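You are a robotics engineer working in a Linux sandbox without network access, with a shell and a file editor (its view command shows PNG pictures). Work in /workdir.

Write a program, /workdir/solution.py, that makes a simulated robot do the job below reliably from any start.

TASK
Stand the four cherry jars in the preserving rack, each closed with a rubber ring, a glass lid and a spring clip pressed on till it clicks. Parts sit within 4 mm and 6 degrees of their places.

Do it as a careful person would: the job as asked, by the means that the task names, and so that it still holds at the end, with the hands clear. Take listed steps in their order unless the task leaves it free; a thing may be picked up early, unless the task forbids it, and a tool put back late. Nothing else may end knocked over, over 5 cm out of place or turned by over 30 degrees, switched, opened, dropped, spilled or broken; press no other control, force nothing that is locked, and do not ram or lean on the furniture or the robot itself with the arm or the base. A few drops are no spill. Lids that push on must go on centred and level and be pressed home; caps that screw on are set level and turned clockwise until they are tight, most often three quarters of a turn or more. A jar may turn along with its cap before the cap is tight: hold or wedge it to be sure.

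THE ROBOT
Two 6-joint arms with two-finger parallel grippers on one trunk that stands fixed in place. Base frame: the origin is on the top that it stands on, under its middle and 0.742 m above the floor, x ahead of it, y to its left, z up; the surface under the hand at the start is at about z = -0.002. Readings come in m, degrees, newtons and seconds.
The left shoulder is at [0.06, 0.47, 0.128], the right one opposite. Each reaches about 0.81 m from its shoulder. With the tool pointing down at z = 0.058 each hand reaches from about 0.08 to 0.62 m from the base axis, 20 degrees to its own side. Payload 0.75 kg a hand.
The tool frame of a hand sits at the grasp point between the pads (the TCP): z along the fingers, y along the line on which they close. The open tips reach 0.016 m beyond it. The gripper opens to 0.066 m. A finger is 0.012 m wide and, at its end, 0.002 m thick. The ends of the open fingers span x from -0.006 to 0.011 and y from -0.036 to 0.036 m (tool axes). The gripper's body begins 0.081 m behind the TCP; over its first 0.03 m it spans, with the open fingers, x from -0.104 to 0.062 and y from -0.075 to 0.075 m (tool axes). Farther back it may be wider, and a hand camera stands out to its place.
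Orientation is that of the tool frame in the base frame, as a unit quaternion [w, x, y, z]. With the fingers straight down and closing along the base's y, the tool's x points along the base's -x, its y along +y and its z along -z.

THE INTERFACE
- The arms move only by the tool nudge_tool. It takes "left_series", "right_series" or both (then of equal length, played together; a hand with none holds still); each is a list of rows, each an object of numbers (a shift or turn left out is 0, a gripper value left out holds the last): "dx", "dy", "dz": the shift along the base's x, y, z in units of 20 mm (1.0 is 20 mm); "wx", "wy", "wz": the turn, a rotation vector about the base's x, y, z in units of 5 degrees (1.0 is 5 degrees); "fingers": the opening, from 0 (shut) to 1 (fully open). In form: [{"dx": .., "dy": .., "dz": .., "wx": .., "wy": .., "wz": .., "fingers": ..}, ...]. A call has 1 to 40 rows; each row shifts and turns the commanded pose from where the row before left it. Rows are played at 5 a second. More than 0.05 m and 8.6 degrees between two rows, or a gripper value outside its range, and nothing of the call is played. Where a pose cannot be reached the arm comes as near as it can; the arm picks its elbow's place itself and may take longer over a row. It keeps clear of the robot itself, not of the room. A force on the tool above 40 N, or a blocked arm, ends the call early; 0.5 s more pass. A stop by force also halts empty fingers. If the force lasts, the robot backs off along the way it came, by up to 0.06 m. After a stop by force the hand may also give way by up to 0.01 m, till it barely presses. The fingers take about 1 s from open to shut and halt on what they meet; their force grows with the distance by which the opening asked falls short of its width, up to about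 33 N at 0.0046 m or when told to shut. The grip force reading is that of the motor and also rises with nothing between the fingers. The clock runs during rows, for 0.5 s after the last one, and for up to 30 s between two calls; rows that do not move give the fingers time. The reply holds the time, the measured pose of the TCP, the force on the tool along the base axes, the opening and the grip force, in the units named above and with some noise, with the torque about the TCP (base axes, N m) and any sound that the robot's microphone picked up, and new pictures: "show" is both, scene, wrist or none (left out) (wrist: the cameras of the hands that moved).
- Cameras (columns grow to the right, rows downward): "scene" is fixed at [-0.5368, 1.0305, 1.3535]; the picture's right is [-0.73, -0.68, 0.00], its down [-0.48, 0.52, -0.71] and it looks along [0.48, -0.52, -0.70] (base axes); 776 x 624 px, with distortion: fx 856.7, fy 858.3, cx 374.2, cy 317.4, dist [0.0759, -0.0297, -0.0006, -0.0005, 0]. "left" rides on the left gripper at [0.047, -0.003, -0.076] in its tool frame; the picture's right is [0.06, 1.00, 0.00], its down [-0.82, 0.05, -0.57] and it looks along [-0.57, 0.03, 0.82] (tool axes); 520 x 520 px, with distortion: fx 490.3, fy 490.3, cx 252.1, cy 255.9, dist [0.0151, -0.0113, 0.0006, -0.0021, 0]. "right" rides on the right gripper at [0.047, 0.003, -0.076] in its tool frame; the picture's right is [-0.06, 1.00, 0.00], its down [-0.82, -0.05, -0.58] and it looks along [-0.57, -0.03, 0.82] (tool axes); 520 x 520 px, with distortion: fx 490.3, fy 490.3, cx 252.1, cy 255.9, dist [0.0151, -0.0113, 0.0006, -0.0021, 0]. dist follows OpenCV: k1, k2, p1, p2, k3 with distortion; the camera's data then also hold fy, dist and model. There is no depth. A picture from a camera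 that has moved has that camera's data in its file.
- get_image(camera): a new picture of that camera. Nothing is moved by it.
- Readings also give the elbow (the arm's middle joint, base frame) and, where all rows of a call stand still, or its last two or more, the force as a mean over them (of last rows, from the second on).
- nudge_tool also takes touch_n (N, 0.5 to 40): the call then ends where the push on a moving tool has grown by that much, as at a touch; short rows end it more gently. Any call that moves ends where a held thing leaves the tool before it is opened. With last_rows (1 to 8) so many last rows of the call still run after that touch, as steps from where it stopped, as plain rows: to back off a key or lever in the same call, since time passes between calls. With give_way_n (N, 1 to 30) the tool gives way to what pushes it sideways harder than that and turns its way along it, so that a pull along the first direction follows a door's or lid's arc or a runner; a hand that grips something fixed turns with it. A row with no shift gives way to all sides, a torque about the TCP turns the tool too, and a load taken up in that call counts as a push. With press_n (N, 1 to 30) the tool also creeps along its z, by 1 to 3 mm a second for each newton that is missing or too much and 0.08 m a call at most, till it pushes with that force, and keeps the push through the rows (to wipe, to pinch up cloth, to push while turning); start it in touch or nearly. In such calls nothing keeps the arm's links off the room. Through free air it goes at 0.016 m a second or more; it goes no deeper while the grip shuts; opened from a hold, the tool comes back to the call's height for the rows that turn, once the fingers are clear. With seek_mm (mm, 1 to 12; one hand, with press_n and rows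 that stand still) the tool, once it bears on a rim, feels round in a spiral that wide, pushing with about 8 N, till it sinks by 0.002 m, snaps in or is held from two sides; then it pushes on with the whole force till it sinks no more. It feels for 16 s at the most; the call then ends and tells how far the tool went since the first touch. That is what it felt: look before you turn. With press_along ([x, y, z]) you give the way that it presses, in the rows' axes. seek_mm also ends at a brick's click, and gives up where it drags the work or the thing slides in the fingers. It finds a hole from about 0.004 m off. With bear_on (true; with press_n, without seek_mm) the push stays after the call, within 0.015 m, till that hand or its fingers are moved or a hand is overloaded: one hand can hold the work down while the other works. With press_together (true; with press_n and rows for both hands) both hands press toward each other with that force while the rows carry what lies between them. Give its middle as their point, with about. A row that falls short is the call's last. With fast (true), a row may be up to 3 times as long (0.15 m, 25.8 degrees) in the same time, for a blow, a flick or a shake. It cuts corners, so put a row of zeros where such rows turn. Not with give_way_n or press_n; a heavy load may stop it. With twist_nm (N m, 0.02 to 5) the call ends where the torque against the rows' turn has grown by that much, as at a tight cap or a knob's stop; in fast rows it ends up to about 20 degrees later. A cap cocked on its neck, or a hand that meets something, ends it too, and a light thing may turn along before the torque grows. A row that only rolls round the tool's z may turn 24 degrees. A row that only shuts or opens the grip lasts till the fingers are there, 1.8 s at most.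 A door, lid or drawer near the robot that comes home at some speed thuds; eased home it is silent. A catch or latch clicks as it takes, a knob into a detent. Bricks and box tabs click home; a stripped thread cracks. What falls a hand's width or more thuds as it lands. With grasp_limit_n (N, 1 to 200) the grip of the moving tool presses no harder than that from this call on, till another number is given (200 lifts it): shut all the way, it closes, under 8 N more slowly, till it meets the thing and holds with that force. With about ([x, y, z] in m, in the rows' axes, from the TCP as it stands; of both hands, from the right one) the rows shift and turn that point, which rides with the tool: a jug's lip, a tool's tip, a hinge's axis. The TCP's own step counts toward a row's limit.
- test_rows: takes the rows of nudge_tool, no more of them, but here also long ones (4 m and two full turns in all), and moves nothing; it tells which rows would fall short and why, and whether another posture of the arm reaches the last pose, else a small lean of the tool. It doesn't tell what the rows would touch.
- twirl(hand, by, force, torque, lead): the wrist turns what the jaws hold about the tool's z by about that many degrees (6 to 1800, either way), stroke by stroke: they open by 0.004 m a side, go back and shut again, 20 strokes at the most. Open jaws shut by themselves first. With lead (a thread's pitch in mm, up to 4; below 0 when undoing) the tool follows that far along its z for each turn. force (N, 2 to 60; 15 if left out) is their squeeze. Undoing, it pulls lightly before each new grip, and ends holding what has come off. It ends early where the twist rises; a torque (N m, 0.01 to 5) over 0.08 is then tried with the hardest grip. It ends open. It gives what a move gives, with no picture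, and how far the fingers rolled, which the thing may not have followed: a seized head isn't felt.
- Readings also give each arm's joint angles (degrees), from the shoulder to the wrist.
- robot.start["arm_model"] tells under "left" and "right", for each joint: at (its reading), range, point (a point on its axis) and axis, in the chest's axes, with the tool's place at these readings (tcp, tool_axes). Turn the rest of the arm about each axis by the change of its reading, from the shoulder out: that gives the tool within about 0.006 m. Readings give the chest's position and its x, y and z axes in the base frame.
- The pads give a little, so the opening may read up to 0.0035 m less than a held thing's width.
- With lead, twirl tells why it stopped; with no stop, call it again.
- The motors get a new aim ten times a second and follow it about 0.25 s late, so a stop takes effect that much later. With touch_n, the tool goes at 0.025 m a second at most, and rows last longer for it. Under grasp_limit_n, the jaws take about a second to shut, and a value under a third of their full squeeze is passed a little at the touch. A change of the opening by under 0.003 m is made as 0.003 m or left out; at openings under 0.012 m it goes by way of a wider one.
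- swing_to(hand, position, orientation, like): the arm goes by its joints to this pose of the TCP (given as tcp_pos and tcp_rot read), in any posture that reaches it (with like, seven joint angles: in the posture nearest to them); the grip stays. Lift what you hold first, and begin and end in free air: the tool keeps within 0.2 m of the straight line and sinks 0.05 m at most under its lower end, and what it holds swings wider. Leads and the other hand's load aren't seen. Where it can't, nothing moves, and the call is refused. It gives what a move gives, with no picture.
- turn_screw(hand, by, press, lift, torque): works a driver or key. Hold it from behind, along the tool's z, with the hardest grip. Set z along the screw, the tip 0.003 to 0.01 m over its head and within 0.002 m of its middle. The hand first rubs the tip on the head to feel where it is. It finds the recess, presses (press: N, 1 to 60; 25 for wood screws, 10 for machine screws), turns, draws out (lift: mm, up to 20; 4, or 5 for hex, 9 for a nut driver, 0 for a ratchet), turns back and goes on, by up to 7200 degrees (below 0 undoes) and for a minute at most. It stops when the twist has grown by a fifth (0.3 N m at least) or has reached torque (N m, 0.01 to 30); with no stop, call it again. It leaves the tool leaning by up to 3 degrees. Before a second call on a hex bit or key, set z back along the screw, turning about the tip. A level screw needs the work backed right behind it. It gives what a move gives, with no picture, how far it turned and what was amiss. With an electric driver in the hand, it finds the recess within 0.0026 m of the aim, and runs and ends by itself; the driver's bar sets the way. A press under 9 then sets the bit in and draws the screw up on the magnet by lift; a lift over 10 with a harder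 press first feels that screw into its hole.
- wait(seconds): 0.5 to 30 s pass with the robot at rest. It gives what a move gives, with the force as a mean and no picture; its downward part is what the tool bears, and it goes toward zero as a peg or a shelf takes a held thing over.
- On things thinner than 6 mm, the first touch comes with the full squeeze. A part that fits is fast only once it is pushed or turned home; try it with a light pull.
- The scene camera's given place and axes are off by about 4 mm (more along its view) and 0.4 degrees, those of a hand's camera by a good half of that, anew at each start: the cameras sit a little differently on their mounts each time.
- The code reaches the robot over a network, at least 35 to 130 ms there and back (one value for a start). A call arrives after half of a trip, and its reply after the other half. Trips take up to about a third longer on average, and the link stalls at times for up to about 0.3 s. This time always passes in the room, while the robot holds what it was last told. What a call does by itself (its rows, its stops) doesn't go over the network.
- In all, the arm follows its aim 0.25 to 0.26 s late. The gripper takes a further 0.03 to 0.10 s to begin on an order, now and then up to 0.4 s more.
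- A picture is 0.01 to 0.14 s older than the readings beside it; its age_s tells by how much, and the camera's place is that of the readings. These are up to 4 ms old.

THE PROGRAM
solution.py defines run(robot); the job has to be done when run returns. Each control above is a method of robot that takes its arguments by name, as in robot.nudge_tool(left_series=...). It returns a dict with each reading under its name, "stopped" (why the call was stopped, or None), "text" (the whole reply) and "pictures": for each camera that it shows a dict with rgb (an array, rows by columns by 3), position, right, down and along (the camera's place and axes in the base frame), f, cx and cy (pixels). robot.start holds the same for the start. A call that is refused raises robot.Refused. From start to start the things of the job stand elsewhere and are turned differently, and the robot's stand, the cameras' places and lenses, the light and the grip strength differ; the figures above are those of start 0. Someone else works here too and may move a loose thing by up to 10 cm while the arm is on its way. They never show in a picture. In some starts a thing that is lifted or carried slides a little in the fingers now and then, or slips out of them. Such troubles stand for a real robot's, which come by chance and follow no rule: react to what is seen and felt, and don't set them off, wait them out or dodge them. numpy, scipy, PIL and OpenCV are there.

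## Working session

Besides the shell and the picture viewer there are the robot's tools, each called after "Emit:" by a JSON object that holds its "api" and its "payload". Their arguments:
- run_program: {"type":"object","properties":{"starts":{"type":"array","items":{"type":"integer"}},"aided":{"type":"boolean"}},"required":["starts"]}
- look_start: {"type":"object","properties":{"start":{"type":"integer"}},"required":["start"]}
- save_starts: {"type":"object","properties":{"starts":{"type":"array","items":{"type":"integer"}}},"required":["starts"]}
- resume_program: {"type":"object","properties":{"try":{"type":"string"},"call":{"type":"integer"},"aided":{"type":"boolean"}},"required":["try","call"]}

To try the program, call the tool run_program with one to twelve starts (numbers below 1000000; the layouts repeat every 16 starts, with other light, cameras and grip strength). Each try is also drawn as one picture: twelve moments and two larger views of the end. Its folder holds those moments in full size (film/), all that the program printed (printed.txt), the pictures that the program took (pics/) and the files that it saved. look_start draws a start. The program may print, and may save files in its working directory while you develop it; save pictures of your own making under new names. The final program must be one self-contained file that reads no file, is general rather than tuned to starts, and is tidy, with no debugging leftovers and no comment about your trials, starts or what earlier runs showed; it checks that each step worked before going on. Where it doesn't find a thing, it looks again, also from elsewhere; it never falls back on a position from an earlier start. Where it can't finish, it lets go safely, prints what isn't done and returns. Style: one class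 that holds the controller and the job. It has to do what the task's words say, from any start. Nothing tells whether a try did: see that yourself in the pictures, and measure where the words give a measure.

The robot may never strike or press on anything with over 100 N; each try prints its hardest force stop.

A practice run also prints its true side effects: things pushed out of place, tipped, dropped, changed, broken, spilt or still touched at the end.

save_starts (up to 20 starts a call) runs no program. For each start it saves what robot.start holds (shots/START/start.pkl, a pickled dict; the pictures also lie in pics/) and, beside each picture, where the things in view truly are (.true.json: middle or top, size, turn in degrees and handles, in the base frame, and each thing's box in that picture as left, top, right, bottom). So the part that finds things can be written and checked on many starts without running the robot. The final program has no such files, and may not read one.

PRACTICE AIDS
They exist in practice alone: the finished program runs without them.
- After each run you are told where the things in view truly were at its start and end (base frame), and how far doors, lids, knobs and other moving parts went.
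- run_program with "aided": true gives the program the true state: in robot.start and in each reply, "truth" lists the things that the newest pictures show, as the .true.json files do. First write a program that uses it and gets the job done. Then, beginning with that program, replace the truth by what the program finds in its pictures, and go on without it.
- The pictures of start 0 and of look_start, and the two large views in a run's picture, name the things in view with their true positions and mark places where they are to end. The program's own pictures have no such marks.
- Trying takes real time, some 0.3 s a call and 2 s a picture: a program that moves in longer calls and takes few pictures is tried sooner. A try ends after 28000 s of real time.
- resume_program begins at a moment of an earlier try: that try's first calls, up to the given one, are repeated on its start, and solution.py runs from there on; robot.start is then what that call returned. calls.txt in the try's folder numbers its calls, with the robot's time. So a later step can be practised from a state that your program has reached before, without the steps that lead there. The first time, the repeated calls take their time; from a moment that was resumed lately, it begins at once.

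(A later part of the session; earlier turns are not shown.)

View /workdir/tmp/m.png

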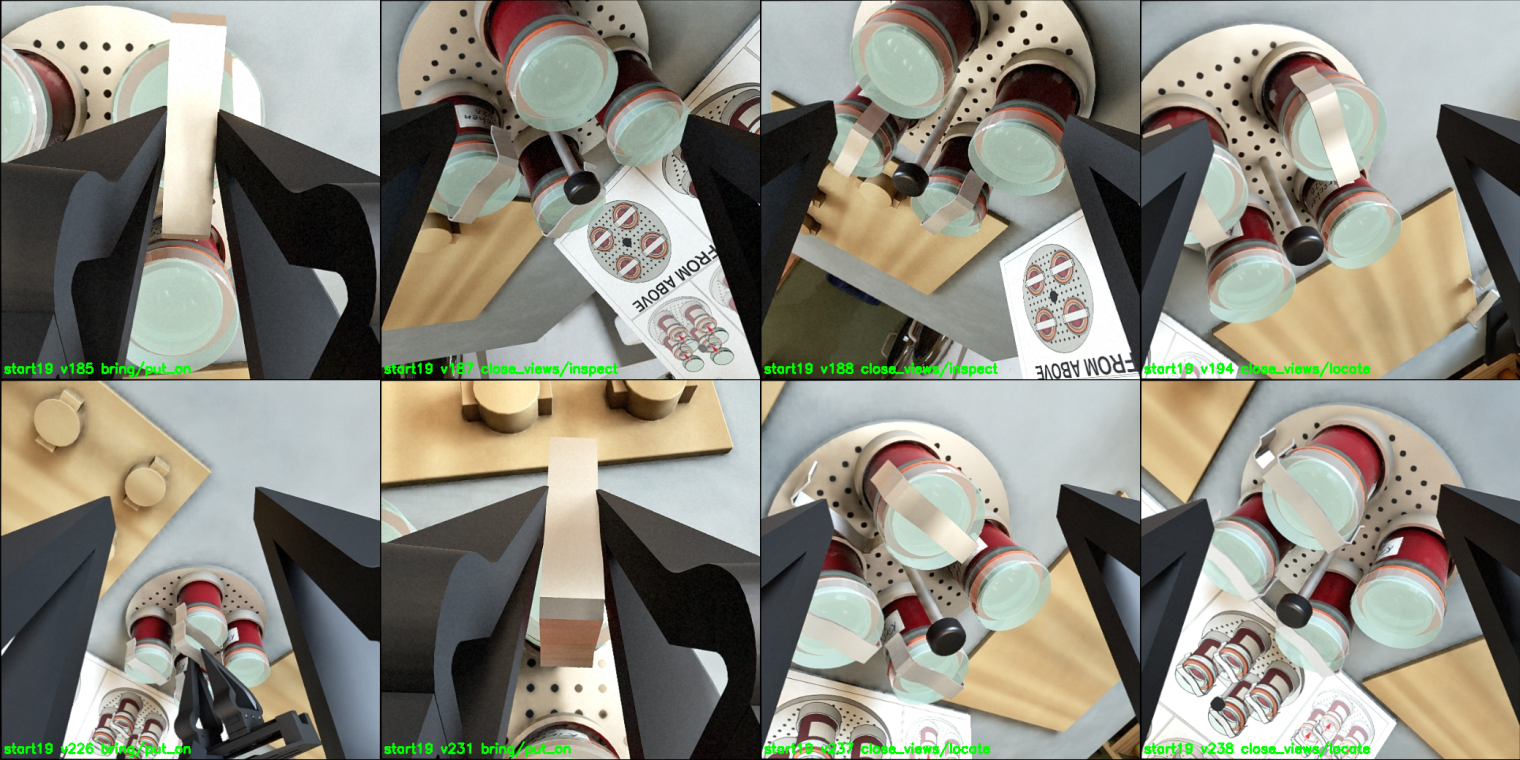

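```bash
cd /workdir && wc -l src/*.py && cat build.sh && cat exp/j1.py
```

```text
  198 src/a_geom.py
  151 src/b_view.py
  239 src/c_fit.py
   77 src/e_room.py
  109 src/f_parts.py
  638 src/m_ctl.py
    2 src/z_run.py
 1414 total
#!/bin/bash
# no arg: final build (note lines stripped); with arg: debug build
cd /workdir
if [ -n "$1" ]; then cat src/[a-y]_*.py exp/dbg.py "$1" > solution.py; else cat src/[a-z]_*.py | grep -v '^ *self\.note(' > solution.py; fi
python3 -m py_compile solution.py
LIMIT=3200; TROUBLES=6
def run(robot):
    watchdog(5000); s=Dbg(robot)
    try: s.work()
    except Exception: traceback.print_exc(file=sys.stdout)
    s.dump(); print('cpu',round(time.process_time()),os.getcwd())
```

```bash
cd /workdir && cat src/m_ctl.py | head -340
```

```text
class Preserver:
    """Controls both arms and does the job. A step that goes wrong raises RuntimeError."""

    def __init__(self, robot):
        self.robot = robot
        self.state = dict(robot.start)
        chest = np.array(self.state["chest position"])
        self.arms = {hand: make_arm(self.state["arm_model"][hand], chest) for hand in HANDS}
        for hand, arm in self.arms.items():
            arm.command, arm.synced = self.read_tool(hand), False
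            arm.sense, arm.trim, arm.load = np.zeros(6), np.zeros(6), 0.0
            arm.part, arm.parked = None, False
        self.rack = pose((0.35, 0.0, 0.004))
        self.card = pose((0.47, 0.0, -0.004))
        self.wood = np.zeros(GROUND.shape[:2])
        self.parts, self.stands, self.mirages, self.hemmed = [], [], [], []
        self.stacks = [Record(collar=pose((x, y, 0)), parts=[], clicked=False, failures=0)
                       for x, y in product((COLLAR_OFFSET, -COLLAR_OFFSET), repeat=2)]
        self.surveys, self.astray, self.inspector, self.heard = 0, True, None, False

    # ------------------------------------------------------------ readings

    def read_tool(self, hand):
        w, x, y, z = self.state[hand + "_tcp_rot"]
        return pose(self.state[hand + "_tcp_pos"], Rotation.from_quat([x, y, z, w]).as_matrix())

    def joints(self, hand):
        return joints_for(self.arms[hand], self.read_tool(hand))

    def tool(self, hand):
        return true_tool(self.arms[hand], self.joints(hand))

    def gap(self, hand):
        return self.state[hand + "_finger_gap"]

    def pushes(self, hand):
        return length(np.multiply(self.state[hand + "_contact_force"], (0.6, 0.6, 1))) > 9

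    def look(self, hand):
        view = make_view(self.robot.get_image(camera=hand)["pictures"][hand])
        view.reported, view.joints = view.pose, self.joints(hand)
        view.pose = true_camera(self.arms[hand], view.joints, view.pose)
        view.hand, view.tool, view.gap = hand, self.tool(hand), self.gap(hand)
        find_edges(view)
        if not self.arms[hand].part:
            votes = wood_votes(view, GROUND + self.rack[2, 3] * UP)
            self.wood += 0.4 * (votes - abs(votes) * self.wood)
        return view

    # ------------------------------------------------------------ what is in the way

    def table(self):
        return self.rack[2, 3] - BOARD

    def level(self, points):
        """The height of the table or the board under these points."""
        return self.table() + BOARD * (sample(self.wood, (points - GROUND[0, 0])[..., :2] / GROUND_STEP) > 0)

    def posts(self, *spared):
        """All that stands on the table as upright cylinders, but for the parts at the spared poses."""
        table, (x, y) = self.table(), self.rack[:2, 3]
        posts = [(0, 0, 0.06, 1), (x, y, 0.095, table + 0.024), (x, y, 0.012, table + 0.114)]
        standing = [part for part in self.parts if all(part is not arm.part for arm in self.arms.values())
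                    and all(apart(part.pose, frame) > 0.02 for frame in spared)]
        return np.array(posts + [post for part in standing + self.stands for post in posts_for(part)])

    def room(self, hand, tool, gap, posts, carried=()):
        """The distance that the gripper and the points that it carries keep from everything."""
        body = np.vstack([GRIPPER, *carried])
        whole = np.vstack([body, finger_points(gap)])
        return min(clearance(apply(tool, whole), posts, self.card), own_room(self.arms[hand], tool, whole),
                   apply(tool, body)[:, 2].min() - self.table() - BOARD)

    def strain(self, hand, tools, gap, posts):
        """A cost for how near these tool poses come to joint ends and to things; infinite if too near."""
        play = min(joint_room(self.arms[hand], tool) for tool in tools)
        if play < 2 or SIDE[hand] * (tools[0] - self.rack)[1, 3] < -0.14:
            return np.inf
        room = min(self.room(hand, tool, gap, posts) for tool in tools)
        return np.inf if room < 0.002 else (max(12 - play, 0) / 5) ** 2 + (max(0.018 - room, 0) / 0.006) ** 2

    def spots(self, near):
        """Free, even places on which to set a part down."""
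        points = GROUND.copy()
        points[..., 2] = self.level(GROUND)
        margin = ndimage.distance_transform_edt(self.wood > 0) + ndimage.distance_transform_edt(self.wood < 0)
        between_arms = (abs(GROUND[..., :2] - (0.22, 0)) < (0.12, 0.3)).all(2)
        on_board = (self.wood > 0) & (abs(GROUND[..., :2] - (0.35, 0)) < (0.2, 0.5)).all(2)
        points = points[(margin * GROUND_STEP > 0.045) & (between_arms | on_board)][::7]
        posts, spots = self.posts(near), []
        for middle, count in ((near, 5), (pose((0.2, 0, 0)), 8)):
            for point in points[np.argsort(length(points - middle[:3, 3]))]:
                alone = len(spots) < count and all(length(point - spot) > 0.085 for spot in spots)
                if alone and clearance(point[None], posts, self.card) > 0.05:
                    spots.append(point)
        return spots

    # ------------------------------------------------------------ motion

    def send(self, hand, commands):
        """Plays commanded poses as rows."""
        arm, rows = self.arms[hand], []
        for command in commands:
            shift, turn = (command - arm.command)[:3, 3], turn_between(arm.command, command)
            count = int(max(length(shift) / 0.045, length(turn) / 8.3)) + 1
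            steps = np.r_[shift / 0.02, turn / 5] / count
            rows += [dict(zip(("dx", "dy", "dz", "wx", "wy", "wz"), steps.tolist()))] * count
            arm.command, arm.parked = command, False
        for first in range(0, len(rows), 40):
            self.play(hand, rows[first:first + 40])

    def play(self, hand, rows, **options):
        self.state = self.robot.nudge_tool(**{hand + "_series": rows}, **options)
        self.heard |= "snap" in self.state["text"] or "click" in self.state["text"]
        if self.state["stopped"] or "out of reach" in self.state["text"]:
            self.arms[hand].command, self.arms[hand].synced = self.read_tool(hand), False
            raise RuntimeError(self.state["stopped"] or "a pose was out of reach")

    def follow(self, hand, path):
        """Moves through joint readings, leading each joint by its sag and friction."""
        arm, last, commands = self.arms[hand], self.joints(hand), []
        for joints in path:
            sense = np.clip(arm.sense + (joints - last) / 0.03, -1, 1)
            if not commands and np.abs(sense - arm.sense)[1:3].max() > 1:
                commands.append(lead_pose(arm, last + arm.trim, sense, arm.load))
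            commands.append(lead_pose(arm, joints + arm.trim, sense, arm.load))
            arm.sense, last = sense, joints
        self.send(hand, commands)

    def line(self, hand, goal, step=0.008):
        self.follow(hand, straight_path(self.arms[hand], self.tool(hand), goal, step))

    def settle(self, hand, goal, tolerance=0.001):
        """Trims the command until the tool rests at `goal` or bears on something."""
        arm = self.arms[hand]
        for _ in range(4):
            if length((self.tool(hand) - goal)[:3, 3] * (1, 1, 0.5)) < tolerance or self.pushes(hand):
                break
            arm.trim += 0.5 * np.clip(nearest_joints(arm, goal) - self.joints(hand), -1, 1)
            self.line(hand, goal)

    def sync(self, hand):
        """Commands the present pose outright, so that the command is known exactly again."""
        arm, joints = self.arms[hand], nearest_joints(self.arms[hand], self.tool(hand))
        command = lead_pose(arm, joints, arm.sense, arm.load)
        x, y, z, w = Rotation.from_matrix(command[:3, :3]).as_quat().tolist()
        like = np.insert(joints * [-SIDE[hand], 1, 1, -SIDE[hand], 1, -SIDE[hand]], 2, 0)
        self.state = self.robot.swing_to(hand=hand, position=command[:3, 3].tolist(),
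                                         orientation=[w, x, y, z], like=like.tolist())
        arm.command, arm.synced = command, True

    def travel(self, hand, goal):
        """Goes up, across by the joints and down, no higher than it takes to stay clear."""
        arm = self.arms[hand]
        if not arm.synced:
            self.sync(hand)
        arm.trim = np.zeros(6)
        ends, posts, ways = (self.tool(hand), goal), self.posts(), []
        carried = [apply(arm.held, arm.part.kind.hull)] if arm.part else []
        for level in min(ends[0][2, 3], goal[2, 3]) + np.arange(0, 0.3, 0.015):
            first, last = (aloft(arm, end, level) if level > end[2, 3] + 0.01 else end for end in ends)
            across = joint_path(nearest_joints(arm, first), nearest_joints(arm, last))
            room = min(self.room(hand, true_tool(arm, joints), self.gap(hand), posts, carried) for joints in across)
            ways.append((room - 0.01 * level, straight_path(arm, ends[0], first) + across[::3] + 2 * across[-1:]
                         + straight_path(arm, last, goal, 0.02)))
            if room > 0.022:
                break
        self.follow(hand, max(ways, key=itemgetter(0))[1] + [nearest_joints(arm, goal)])

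    def fingers(self, hand, gap, force=200):
        self.play(hand, [{"fingers": float(np.clip(gap / OPEN, 0, 1))}, {"dx": 0.0}], grasp_limit_n=force)

    def park(self, hand):
        """Draws an arm back to its own side, from where its camera overlooks the rack."""
        arm = self.arms[hand]
        if not arm.parked:
            towards = pose(self.rack[:3, 3], (0, 0, bearing(arm, self.rack[:3, 3])))
            self.travel(hand, towards @ downward((-0.3, 0, 0.28)))
            arm.parked = True

    # ------------------------------------------------------------ calibration on the rack

    def fit_errors(self, sightings):
        """Finds the arms' errors and the rack's pose that make the sightings agree; counts those that don't."""
        def misfit(values):
            self.rack = pose(values[:3] / 1000, (0, 0, values[3]))
            for hand, errors in zip(HANDS, values[4:].reshape(2, -1)):
                self.arms[hand].errors = errors * ERROR_SPREAD
            terms = [values[4:]]
            for view, seen in sightings:
                rack = true_camera(self.arms[view.hand], view.joints, view.reported) @ seen
                terms += [turn_between(self.rack, rack) / 0.05, (rack - self.rack)[:3, 3] / 0.0002]
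            return np.concatenate(terms)

        yaw = turn_between(np.eye(4), self.rack)[2]
        start = np.r_[self.rack[:3, 3] * 1000, yaw, np.zeros(2 * len(ERROR_SPREAD))]
        misses = misfit(descend(misfit, descend(misfit, start, 1, np.inf), 4, trusted=len(start) - 4))
        return (abs(misses[len(start) - 4:]).reshape(-1, 6).max(1) > 12).sum()

    def sight_rack(self, hand, sightings):
        view = self.look(hand)
        for shift in ((0, 0, 0), (0, 0.12, 0), (0, -0.12, 0), (0.12, 0, 0), (-0.12, 0, 0)):
            found = find_rack(view, self.rack[:3, 3] + shift)
            if found and (found.sure or not sightings):
                self.rack = found.pose
            if found and found.sure:
                sightings.append((view, inverse(view.pose) @ found.pose))
                break

    def calibrate(self):
        """Learns both arms' errors, and where rack and card stand, from the rack's pattern of holes."""
        for hand in sorted(HANDS, key=lambda hand: SIDE[hand] * self.tool(hand)[1, 3]):
            self.park(hand)
        for aside in (0, 12, -12):
            sightings = []
            for hand in HANDS:
                for distance, yaw, lean, roll in CALIBRATION_VIEWS:
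                    middle, side = self.rack[:3, 3], SIDE[hand]
                    heading = bearing(self.arms[hand], middle) + side * (yaw + aside)
                    self.travel(hand, viewpoint(middle, distance, heading, lean, side * roll))
                    self.sight_rack(hand, sightings)
                self.park(hand)
            self.sight_rack(HANDS[0], sightings)
            views = [view for view, _ in sightings]
            if all(sum(view.hand == hand for view in views) >= 6 for hand in HANDS):
                if self.fit_errors(sightings) <= 2:
                    behind = [self.rack[:3, 3] + (x, y, -BOARD) for x in (0.14, 0.22) for y in (-0.08, 0, 0.08)]
                    self.card = candidates(CARD, views, behind)[0][1]
                    return
        raise RuntimeError("the rack could not be measured")

    # ------------------------------------------------------------ finding things

    def loose(self, kind):
        seated = [id(part) for stack in self.stacks for part in stack.parts]
        return [part for part in self.parts if part.kind is kind and id(part) not in seated]

    def survey(self):
        """Looks over both sides of the table, each time from other places, and lists the loose parts."""
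        aside, lean = ((0, -10), (10, 0), (-10, -5))[self.surveys % 3]
        self.surveys, views = self.surveys + 1, []
        for hand in sorted(HANDS, key=lambda hand: self.arms[hand].parked):
            self.free_hand(hand)
            for radius, turn in SURVEY_VIEWS:
                waist = pose((*self.arms[hand].shoulder[:2], 0), (0, 0, SIDE[hand] * (turn + aside)))
                self.travel(hand, waist @ downward((radius, 0, 0.25), 0, lean))
                views.append(self.look(hand))
            self.park(hand)
            views.append(self.look(hand))
        self.track_rack(in_sight(views, self.rack))
        places = box_points((20, 580), (-600, 600), (0, 0), step=80) + (self.table() + BOARD / 2) * UP
        self.parts = [part for stack in self.stacks for part in stack.parts]
        for kind in KINDS:
            missing = len(self.stacks) - sum(part.kind is kind for part in self.parts)
            found = find_parts(kind, views, places, len(self.stacks), self.is_vacant) if missing else []
            found = [(score / (1 + sum(apart(frame, mirage) < 0.02 for mirage in self.mirages)), frame)
                     for score, frame in found if score > kind.least / 2]
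            self.note("survey", kind.name, *["%.2f@%.0f,%.0f/%.0f" % (score, *frame[:2, 3] * 1000, angle(frame[:3, 2], UP)) for score, frame in found[:missing + 2]])
            for _, frame in sorted(found, key=itemgetter(0), reverse=True)[:missing]:
                self.parts.append(Record(kind=kind, pose=frame, rank=apart(frame, self.rack)))
        self.stands += [Record(kind=STAND, pose=pose(ring.pose[:3, 3])) for ring in self.loose(RING)
                        if ring.pose[2, 3] > self.table() + STAND.height and self.surveys == 1]
        self.astray = False

    def is_vacant(self, frame):
        """Whether a part could be here: not on the card, the robot or another part."""
        posts = np.array([(0, 0, 0.05, 1)] + [(*part.pose[:2, 3], 0.015, 1) for part in self.parts])
        return clearance(frame[None, :3, 3], posts, self.card) > 0.005

    def free_hand(self, hand):
        """Makes way for an empty hand, and opens it so that its camera sees."""
        self.park(OTHER[hand])
        if self.gap(hand) < OPEN - 0.003:
            self.fingers(hand, OPEN)

    def close_views(self, hand, target, distance):
        """Two pictures of a place, from its left and from its right."""
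        self.free_hand(hand)
        arm, posts, options = self.arms[hand], self.posts(), []
        for farther, yaw, lean in product((0, 0.04, 0.09), range(-75, 76, 25), (-15, 0, 15)):
            pair = [viewpoint(target, distance + farther, bearing(arm, target) + yaw, lean, roll) for roll in (21, -21)]
            cost = 25 * farther + (yaw / 50) ** 2 + (lean / 15) ** 2 + 0.5 * CHANCE.random()
            options.append((min(self.strain(hand, pair, OPEN, posts), 100 - 100 * farther) + cost, pair))
        views = []
        for tool in sorted(min(options, key=itemgetter(0))[1], key=lambda tool: apart(tool, self.tool(hand))):
            self.travel(hand, tool)
            views.append(self.look(hand))
        return views

    def locate(self, hand, part):
        """Measures a loose part from close by."""
        kind, views = part.kind, self.close_views(hand, part.pose[:3, 3], 0.2)
        place = np.r_[part.pose[:2, 3], self.table() + BOARD / 2]
        found = []
        for frame in [part.pose] + [frame for _, frame in find_parts(kind, views, [place], 1, np.any)[:1]]:
            frame, share = refine(kind.outline, views, frame, (6, 6, 6, 14, 14, 14))
            found.append((share * likeness(kind, views, frame)[0], frame))
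        score, frame = max(found, key=itemgetter(0))
        self.note("locate", kind.name, score=score, frame=frame)
        if score < kind.least:
            self.mirages.append(part.pose)
            self.astray = True
            raise RuntimeError(f"a {kind.name} is not where it was seen")
        part.pose = frame

    def track_rack(self, views):
        """Follows the rack with all that sits in it, and tells how far it has moved."""
        pieces = [(stack.parts[-1].kind.outline, inverse(self.rack) @ stack.parts[-1].pose) if stack.parts
                  else (COLLAR, stack.collar) for stack in self.stacks]
        outline = joined_shape(pieces + [(PLATE, pose())])
        whole = Record(outline=joined_shape([(outline, pose(turn=self.rack[:3, :3]))]), tint=FREE,
                       tinted=np.zeros((1, 3)), longest=9, rests=[(0, 0, 80)], step=8)
        places = self.rack[:3, 3] + box_points((-80, 80), (-80, 80), (0, 0), step=80)
        starts = [frame @ pose(turn=self.rack[:3, :3]) for _, frame in candidates(whole, views, places)[:3]]
        fits = [fit_outline(outline, views, start, (9, 9, 0.01, 0.01, 0.01, 9)) for start in [self.rack] + starts]
        frame, share = max(fits, key=itemgetter(1))
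        if share < 1.2 * fits[0][1]:
            frame, share = fits[0]
        shift = apart(frame, self.rack) + np.radians(length(turn_between(self.rack, frame))) * 0.06
        self.note("rack", share=share, step=difference(self.rack, frame))
        if share < 0.2:
            return 0.0
        for stack in self.stacks:
            for part in stack.parts:
                part.pose = frame @ inverse(self.rack) @ part.pose
        self.rack = frame
        return shift

    def seat(self, stack):
        """Where the next part of a stack belongs; clips lie across the rack as the card shows."""
        below = stack.parts[-1].pose if stack.parts else self.rack @ stack.collar
        height = self.rack[2, 3] + KINDS[len(stack.parts)].seat / 1000
        return pose((*below[:2, 3], height), self.rack[:3, :3]) @ turned(z=90)

    def inspect(self, hand):
        """Measures the top part of each stack; one that does not sit right counts as loose again."""
        doubtful = [stack for stack in self.stacks if stack.parts]
        for distance in (0.25, 0.22):
            views = self.close_views(hand, apply(self.rack, 0.055 * UP), distance)
            self.track_rack(views)
```

```bash
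cd /workdir && sed -n '341,700p' src/m_ctl.py
```

```text
            doubtful = [stack for stack in doubtful if not self.sits_right(stack, views)]
            if not doubtful:
                break
        self.inspector = hand
        for stack in doubtful:
            stack.parts.pop().rank, stack.clicked = -9, False
        if doubtful:
            raise RuntimeError("a part does not sit in its place")

    def sits_right(self, stack, views):
        part = stack.parts.pop()
        kind, seat = part.kind, self.seat(stack)
        stack.parts.append(part)
        part.pose, share = refine(kind.outline, views, seat, (4, 4, 3, 4, 4, 8), 12)
        score = share * likeness(kind, views, part.pose)[0]
        beside, above, turn = misplacement(kind, part.pose, seat)
        self.note("sits", kind.name, share=share, score=score, off=(beside, above, turn), frame=part.pose)
        return score > kind.least / 3 and beside < 3.5 and abs(above) < 3 and turn < 5

    # ------------------------------------------------------------ planning a move

    def best_turn(self, hand, kind, grip, frame, posts):
        """Of the poses that are the same for a part, the one easiest for a grip, and its cost."""
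        options, best = [], (np.inf, frame)
        for turn in kind.turns:
            tool = frame @ turn @ grip.pose
            if tool[2, 2] < -0.3 and abs(tool[2, 1]) < 0.6:
                options.append((grip.cost + (tool[2, 1] / 0.12) ** 2 + 5 * (1 + tool[2, 2]), frame @ turn, tool))
        for cost, way, tool in sorted(options, key=itemgetter(0)):
            if cost < best[0]:
                cost += self.strain(hand, [tool, tool @ BACK, raised(tool, 0.03)], grip.opening, posts)
            if cost < best[0]:
                tips = apply(tool, finger_points(grip.opening))
                cost += min(max((self.level(tips) - tips[:, 2]).max(), 0) / 0.001, 13)
                best = min(best, (cost, way), key=itemgetter(0))
        return best

    def plan(self, part, seat, chance):
        """The hand, grip and pick pose of the next move, and the pose on a spot that it leads to,
        or None if it leads straight to the seat."""
        kind, ways, posts = part.kind, list(product(HANDS, part.kind.grips)), self.posts(part.pose, seat)

        def costs(frames):
            table = np.array([[self.best_turn(hand, kind, grip, frame, posts)[0] for hand, grip in ways]
                              for frame in frames]).reshape(-1, len(ways))
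            return table + chance * CHANCE.random(table.shape)

        goals = [None]
        picks, places = costs([part.pose]), costs([seat]) + [0 if grip.seats else np.inf for _, grip in ways]
        if (picks + places).min() > DETOUR + chance:
            goals += [pose(spot) @ stance for spot in self.spots(part.pose) for stance in stances(kind.lays, 30)]
            places = np.vstack([places, costs(goals[1:])])
        ahead = np.r_[0, np.full(len(goals) - 1, np.inf)][:, None]
        for _ in range(3):
            ahead[1:, 0] = DETOUR + (places[1:] + (places + ahead).min(0)).min(1)
        totals = picks + places + ahead
        if not np.isfinite(totals.min()):
            self.hemmed.append(part.pose)
            raise RuntimeError(f"a {kind.name} cannot be reached")
        goal, way = np.unravel_index(totals.argmin(), totals.shape)
        hand, grip = ways[way]
        self.note("plan", kind.name, hand, way % len(kind.grips), cost=(picks[0, way], places[goal, way], ahead[goal, 0]), goals=len(goals), frame=seat if goal == 0 else goals[goal])
        return hand, grip, self.best_turn(hand, kind, grip, part.pose, posts)[1], goals[goal]

    # ------------------------------------------------------------ handling

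    def creep(self, hand, goal, tolerance=0.001):
        """Goes slowly to a pose nearby, and tells how far above it the tool came to rest."""
        self.line(hand, goal, 0.005)
        self.settle(hand, goal, tolerance)
        return (self.tool(hand) - goal)[2, 3]

    def holds(self, hand):
        return abs(self.gap(hand) - self.arms[hand].grip.width) < 0.004

    def take(self, hand, part, grip):
        arm, kind = self.arms[hand], part.kind
        self.free_hand(hand)
        self.travel(hand, part.pose @ grip.pose @ BACK)
        frame, share = fit_outline(kind.outline, [self.look(hand)], part.pose, (2, 2, 0.2, 0.2, 0.2, 1), reaches=(4, 3, 2, 2, 2))
        self.note("pre", share=share, step=difference(part.pose, frame))
        if share < 0.08 or apart(frame, part.pose) > 0.004:
            raise RuntimeError(f"the {kind.name} has been moved")
        part.pose, goal = frame, frame @ grip.pose
        if grip.opening < OPEN:
            self.fingers(hand, grip.opening)
        self.creep(hand, goal @ pose((0, 0, -0.016)), 0.0015)
        if self.creep(hand, goal, 0.0008) > (0.002 if self.pushes(hand) else 0.004):
            raise RuntimeError(f"the fingers do not get round the {kind.name}")
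        self.fingers(hand, grip.shut, grip.force)
        arm.grip, arm.origin = grip, self.tool(hand)
        if not self.holds(hand):
            raise RuntimeError(f"the {kind.name} is not between the fingers")
        meant = inverse(grip.pose)
        arm.held = moved(meant, difference(meant, inverse(arm.origin) @ part.pose) * (1, 0, 1, 0, 1, 0))
        arm.part, arm.load = part, 1.3 * (kind is JAR)
        for height in (0.004, 0.008, 0.012, 0.028):
            if grip.shut and self.state[hand + "_finger_force"] > 2:
                raise RuntimeError(f"the {kind.name} is squeezed")
            self.line(hand, raised(arm.origin, height), 0.005)

    def check_hold(self, hand, views):
        """Measures how the part lies in the fingers, in which it may have slid or swung."""
        arm, kind = self.arms[hand], self.arms[hand].part.kind
        views = [Record(**{**vars(view), "pose": inverse(self.tool(hand)) @ view.pose}) for view in views]
        steady, steady_share = fit_outline(kind.outline, views, arm.held, (1, 0.5, 0.5, 0.3, 0.3, 0.3))
        slid, share = max((refine(kind.outline, views, turned(y=swing) @ arm.held, (5, 0.5, 5, 1, 10, 1), 5)
                           for swing in (0, 0, 0, 15, -15, 30, -30)), key=itemgetter(1))
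        self.note("held", kind.name, share=share, step=difference(arm.held, slid), before=steady_share, step0=difference(arm.held, steady)[:3], frame=self.tool(hand) @ slid)
        if not self.holds(hand) or kind is RING and max(share, steady_share) < 0.15:
            arm.part, self.astray = None, True
            raise RuntimeError(f"the {kind.name} has slipped out")
        if share > 0.1:
            arm.held = slid if share > 1.25 * steady_share else steady

    def let_go(self, hand, frame):
        arm = self.arms[hand]
        arm.part.pose = frame
        self.fingers(hand, arm.grip.opening)
        arm.part, arm.load = None, 0.0
        self.line(hand, self.tool(hand) @ BACK)

    def bring(self, hand, target, hover):
        """Carries the held part to over a target, and gives the target as it suits the grip."""
        arm = self.arms[hand]
        cost, target = self.best_turn(hand, arm.part.kind, arm.grip, target, self.posts(target))
        if not np.isfinite(cost):
            raise RuntimeError(f"the place for the {arm.part.kind.name} cannot be reached")
        self.travel(hand, raised(target, hover + 0.008) @ inverse(arm.held))
        views = [self.look(hand), self.look(OTHER[hand])]
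        self.check_hold(hand, views[:1] + in_sight(views[1:], target))
        return target, views[1:]

    def set_down(self, hand, target):
        arm = self.arms[hand]
        target, _ = self.bring(hand, target, 0.012 + arm.part.kind.drop / 1000)
        goal = target @ inverse(arm.held)
        tips = apply(goal, finger_points(arm.grip.opening))
        self.creep(hand, raised(goal, max((self.level(tips) - tips[:, 2]).max() + 0.001, 0)))
        self.let_go(hand, target)

    def put_on(self, hand, stack):
        """Lowers the held part into its seat, and tries again a little aside where it catches."""
        arm, kind = self.arms[hand], self.arms[hand].part.kind
        for attempt in range(4):
            target, overview = self.bring(hand, self.seat(stack), kind.hover / 1000)
            if self.rack_has_moved(overview):
                continue
            tips = apply(inverse(arm.held), finger_points(arm.grip.width))[:, 2].min()
            aside = CHANCE.normal(0, 0.0006 * attempt, 2)
            goal = pose((*aside, max(kind.ledge / 1000 - tips, kind.drop / 1000))) @ target @ inverse(arm.held)
            self.creep(hand, raised(goal, kind.hover / 1000 - 0.003))
            if self.creep(hand, goal, 0.0012) < 0.003:
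                stack.parts.append(arm.part)
                return self.let_go(hand, target)
            self.line(hand, raised(goal, kind.hover / 1000 + 0.008))
        raise RuntimeError(f"the {kind.name} does not go into its place")

    def rack_has_moved(self, views):
        """Follows the rack only if these distant views show that it has clearly been moved."""
        known, poses = self.rack, [part.pose for part in self.parts]
        if self.track_rack(views) > 0.005:
            return True
        self.rack = known
        for part, frame in zip(self.parts, poses):
            part.pose = frame
        return False

    def press(self, stack):
        """Pushes on the clip's middle with shut fingertips, harder and harder until it clicks."""
        top = apply(stack.parts[-1].pose, 0.0114 * UP)
        posts, options = self.posts(pose(top)), []
        for hand, yaw, lean in product(HANDS, range(0, 360, 15), (0, 10, 20, 30)):
            tool = downward(top, yaw, lean) @ pose(-PAD - (0.004 * (lean > 0), 0, 0))
            cost = self.strain(hand, [tool, raised(tool, 0.03)], 0, posts) + (lean / 12) ** 2
            options.append((cost + 2 * self.arms[hand].parked, hand, tool))
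        _, hand, goal = min(options, key=itemgetter(0))
        self.park(OTHER[hand])
        self.fingers(hand, 0)
        self.travel(hand, raised(goal, 0.025))
        self.creep(hand, raised(goal, 0.008))
        self.line(hand, goal, 0.003)
        for push in range(8, 41, 4):
            self.arms[hand].load = -push
            self.line(hand, goal)
            self.note("push", push, self.heard, step=difference(goal, self.tool(hand)), force=self.state[hand + "_contact_force"])
            if self.heard and push >= 16:
                break
        self.arms[hand].load, stack.clicked = 0.0, self.heard
        self.line(hand, goal)
        self.line(hand, raised(goal, 0.06))
        self.inspect(hand)
        if not stack.clicked:
            stack.parts.pop().rank = -9
            raise RuntimeError("a clip does not click")

    def recover(self):
        """Puts back what is still held, and draws the hands clear."""
        for hand, arm in self.arms.items():
            if arm.parked:
                continue
            arm.load, arm.trim = max(arm.load, 0), np.zeros(6)
            if arm.part and self.holds(hand):
                if apart(self.tool(hand), arm.origin) > 0.005:
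                    self.line(hand, raised(self.tool(hand), 0.02))
                    self.travel(hand, raised(arm.origin, 0.03))
                self.creep(hand, arm.origin, 0.002)
                self.let_go(hand, arm.part.pose)
            else:
                self.astray |= arm.part is not None
                arm.part, arm.load = None, 0.0
                self.line(hand, raised(self.tool(hand), 0.001))
                self.fingers(hand, self.gap(hand) + 0.011)
                if self.tool(hand)[2, 3] < self.table() + 0.11:
                    self.line(hand, self.tool(hand) @ BACK)

    # ------------------------------------------------------------ the job

    def nearer_hand(self, frame):
        return min(HANDS, key=lambda hand: apart(frame, pose(self.arms[hand].shoulder)))

    def make_room(self, hand, part):
        """Sets the nearest other loose part aside."""
        others = [other for kind in KINDS for other in self.loose(kind) if other is not part]
        other = min(others, key=lambda other: apart(other.pose, part.pose), default=None)
        if other and apart(other.pose, part.pose) < 0.09:
            self.locate(hand, other)
            for spot in [spot for spot in self.spots(other.pose) if apart(pose(spot), part.pose) > 0.1][:1]:
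                aside = pose(spot) @ stances(other.kind.rests, 30)[0]
                hand, grip, other.pose, between = self.plan(other, aside, 0)
                self.take(hand, other, grip)
                self.set_down(hand, aside if between is None else between)

    def advance(self, stack):
        """Makes one move toward the next part of a stack."""
        if len(stack.parts) == len(KINDS):
            return self.press(stack)
        kind = KINDS[len(stack.parts)]
        if self.astray or not self.loose(kind):
            self.survey()
        if not self.loose(kind):
            raise RuntimeError(f"no {kind.name} is to be seen")
        part = min(self.loose(kind), key=lambda part: part.rank)
        part.rank = max(part.rank, -0.5) + 1
        hand = self.nearer_hand(part.pose)
        if self.inspector != hand:
            self.inspect(hand)
        if any(apart(part.pose, frame) < 0.02 for frame in self.hemmed):
            self.make_room(hand, part)
        self.locate(hand, part)
        hand, grip, part.pose, spot = self.plan(part, self.seat(stack), stack.failures)
        self.take(hand, part, grip)
        if spot is None:
            self.heard, self.inspector = False, None
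            self.put_on(hand, stack)
            self.inspect(hand)
            stack.failures = 0
        else:
            self.set_down(hand, spot)
            part.rank = -1

    def next_stack(self):
        """Of the stacks that lag behind, the one farthest from where its next part lies."""
        def order(stack):
            level = len(stack.parts) % len(KINDS)
            sources = [part.pose for part in self.loose(KINDS[level])]
            shoulders = [pose(self.arms[self.nearer_hand(source)].shoulder) for source in sources]
            return len(stack.parts) < len(KINDS), level, -sum(apart(self.rack @ stack.collar, at) for at in shoulders)

        return min((stack for stack in self.stacks if not stack.clicked and stack.failures < 8), key=order, default=None)

    def attempt(self, step, *arguments):
        """Runs a step, and tells whether it went well."""
        try:
            step(*arguments)
        except (RuntimeError, self.robot.Refused) as trouble:
            print(f"{self.state['time']:.0f} s: {trouble}")
            self.note("TROUBLE", trouble)
            return False
        return True

    def work(self):
        if any(self.attempt(self.calibrate) for _ in range(2)):
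            self.attempt(self.survey)
            for _ in range(90):
                stack = self.next_stack()
                if stack is None:
                    break
                if not self.attempt(self.advance, stack):
                    stack.failures += 1
                    any(self.attempt(self.recover) for _ in range(3))
        for hand in HANDS:
            self.attempt(self.park, hand)
        for number, stack in enumerate(self.stacks, 1):
            lacking = [kind.name for kind in KINDS[len(stack.parts):]] + ["the click"]
            print(f"Jar {number}: " + ("closed" if stack.clicked else "NOT DONE, it lacks " + ", ".join(lacking)))
```

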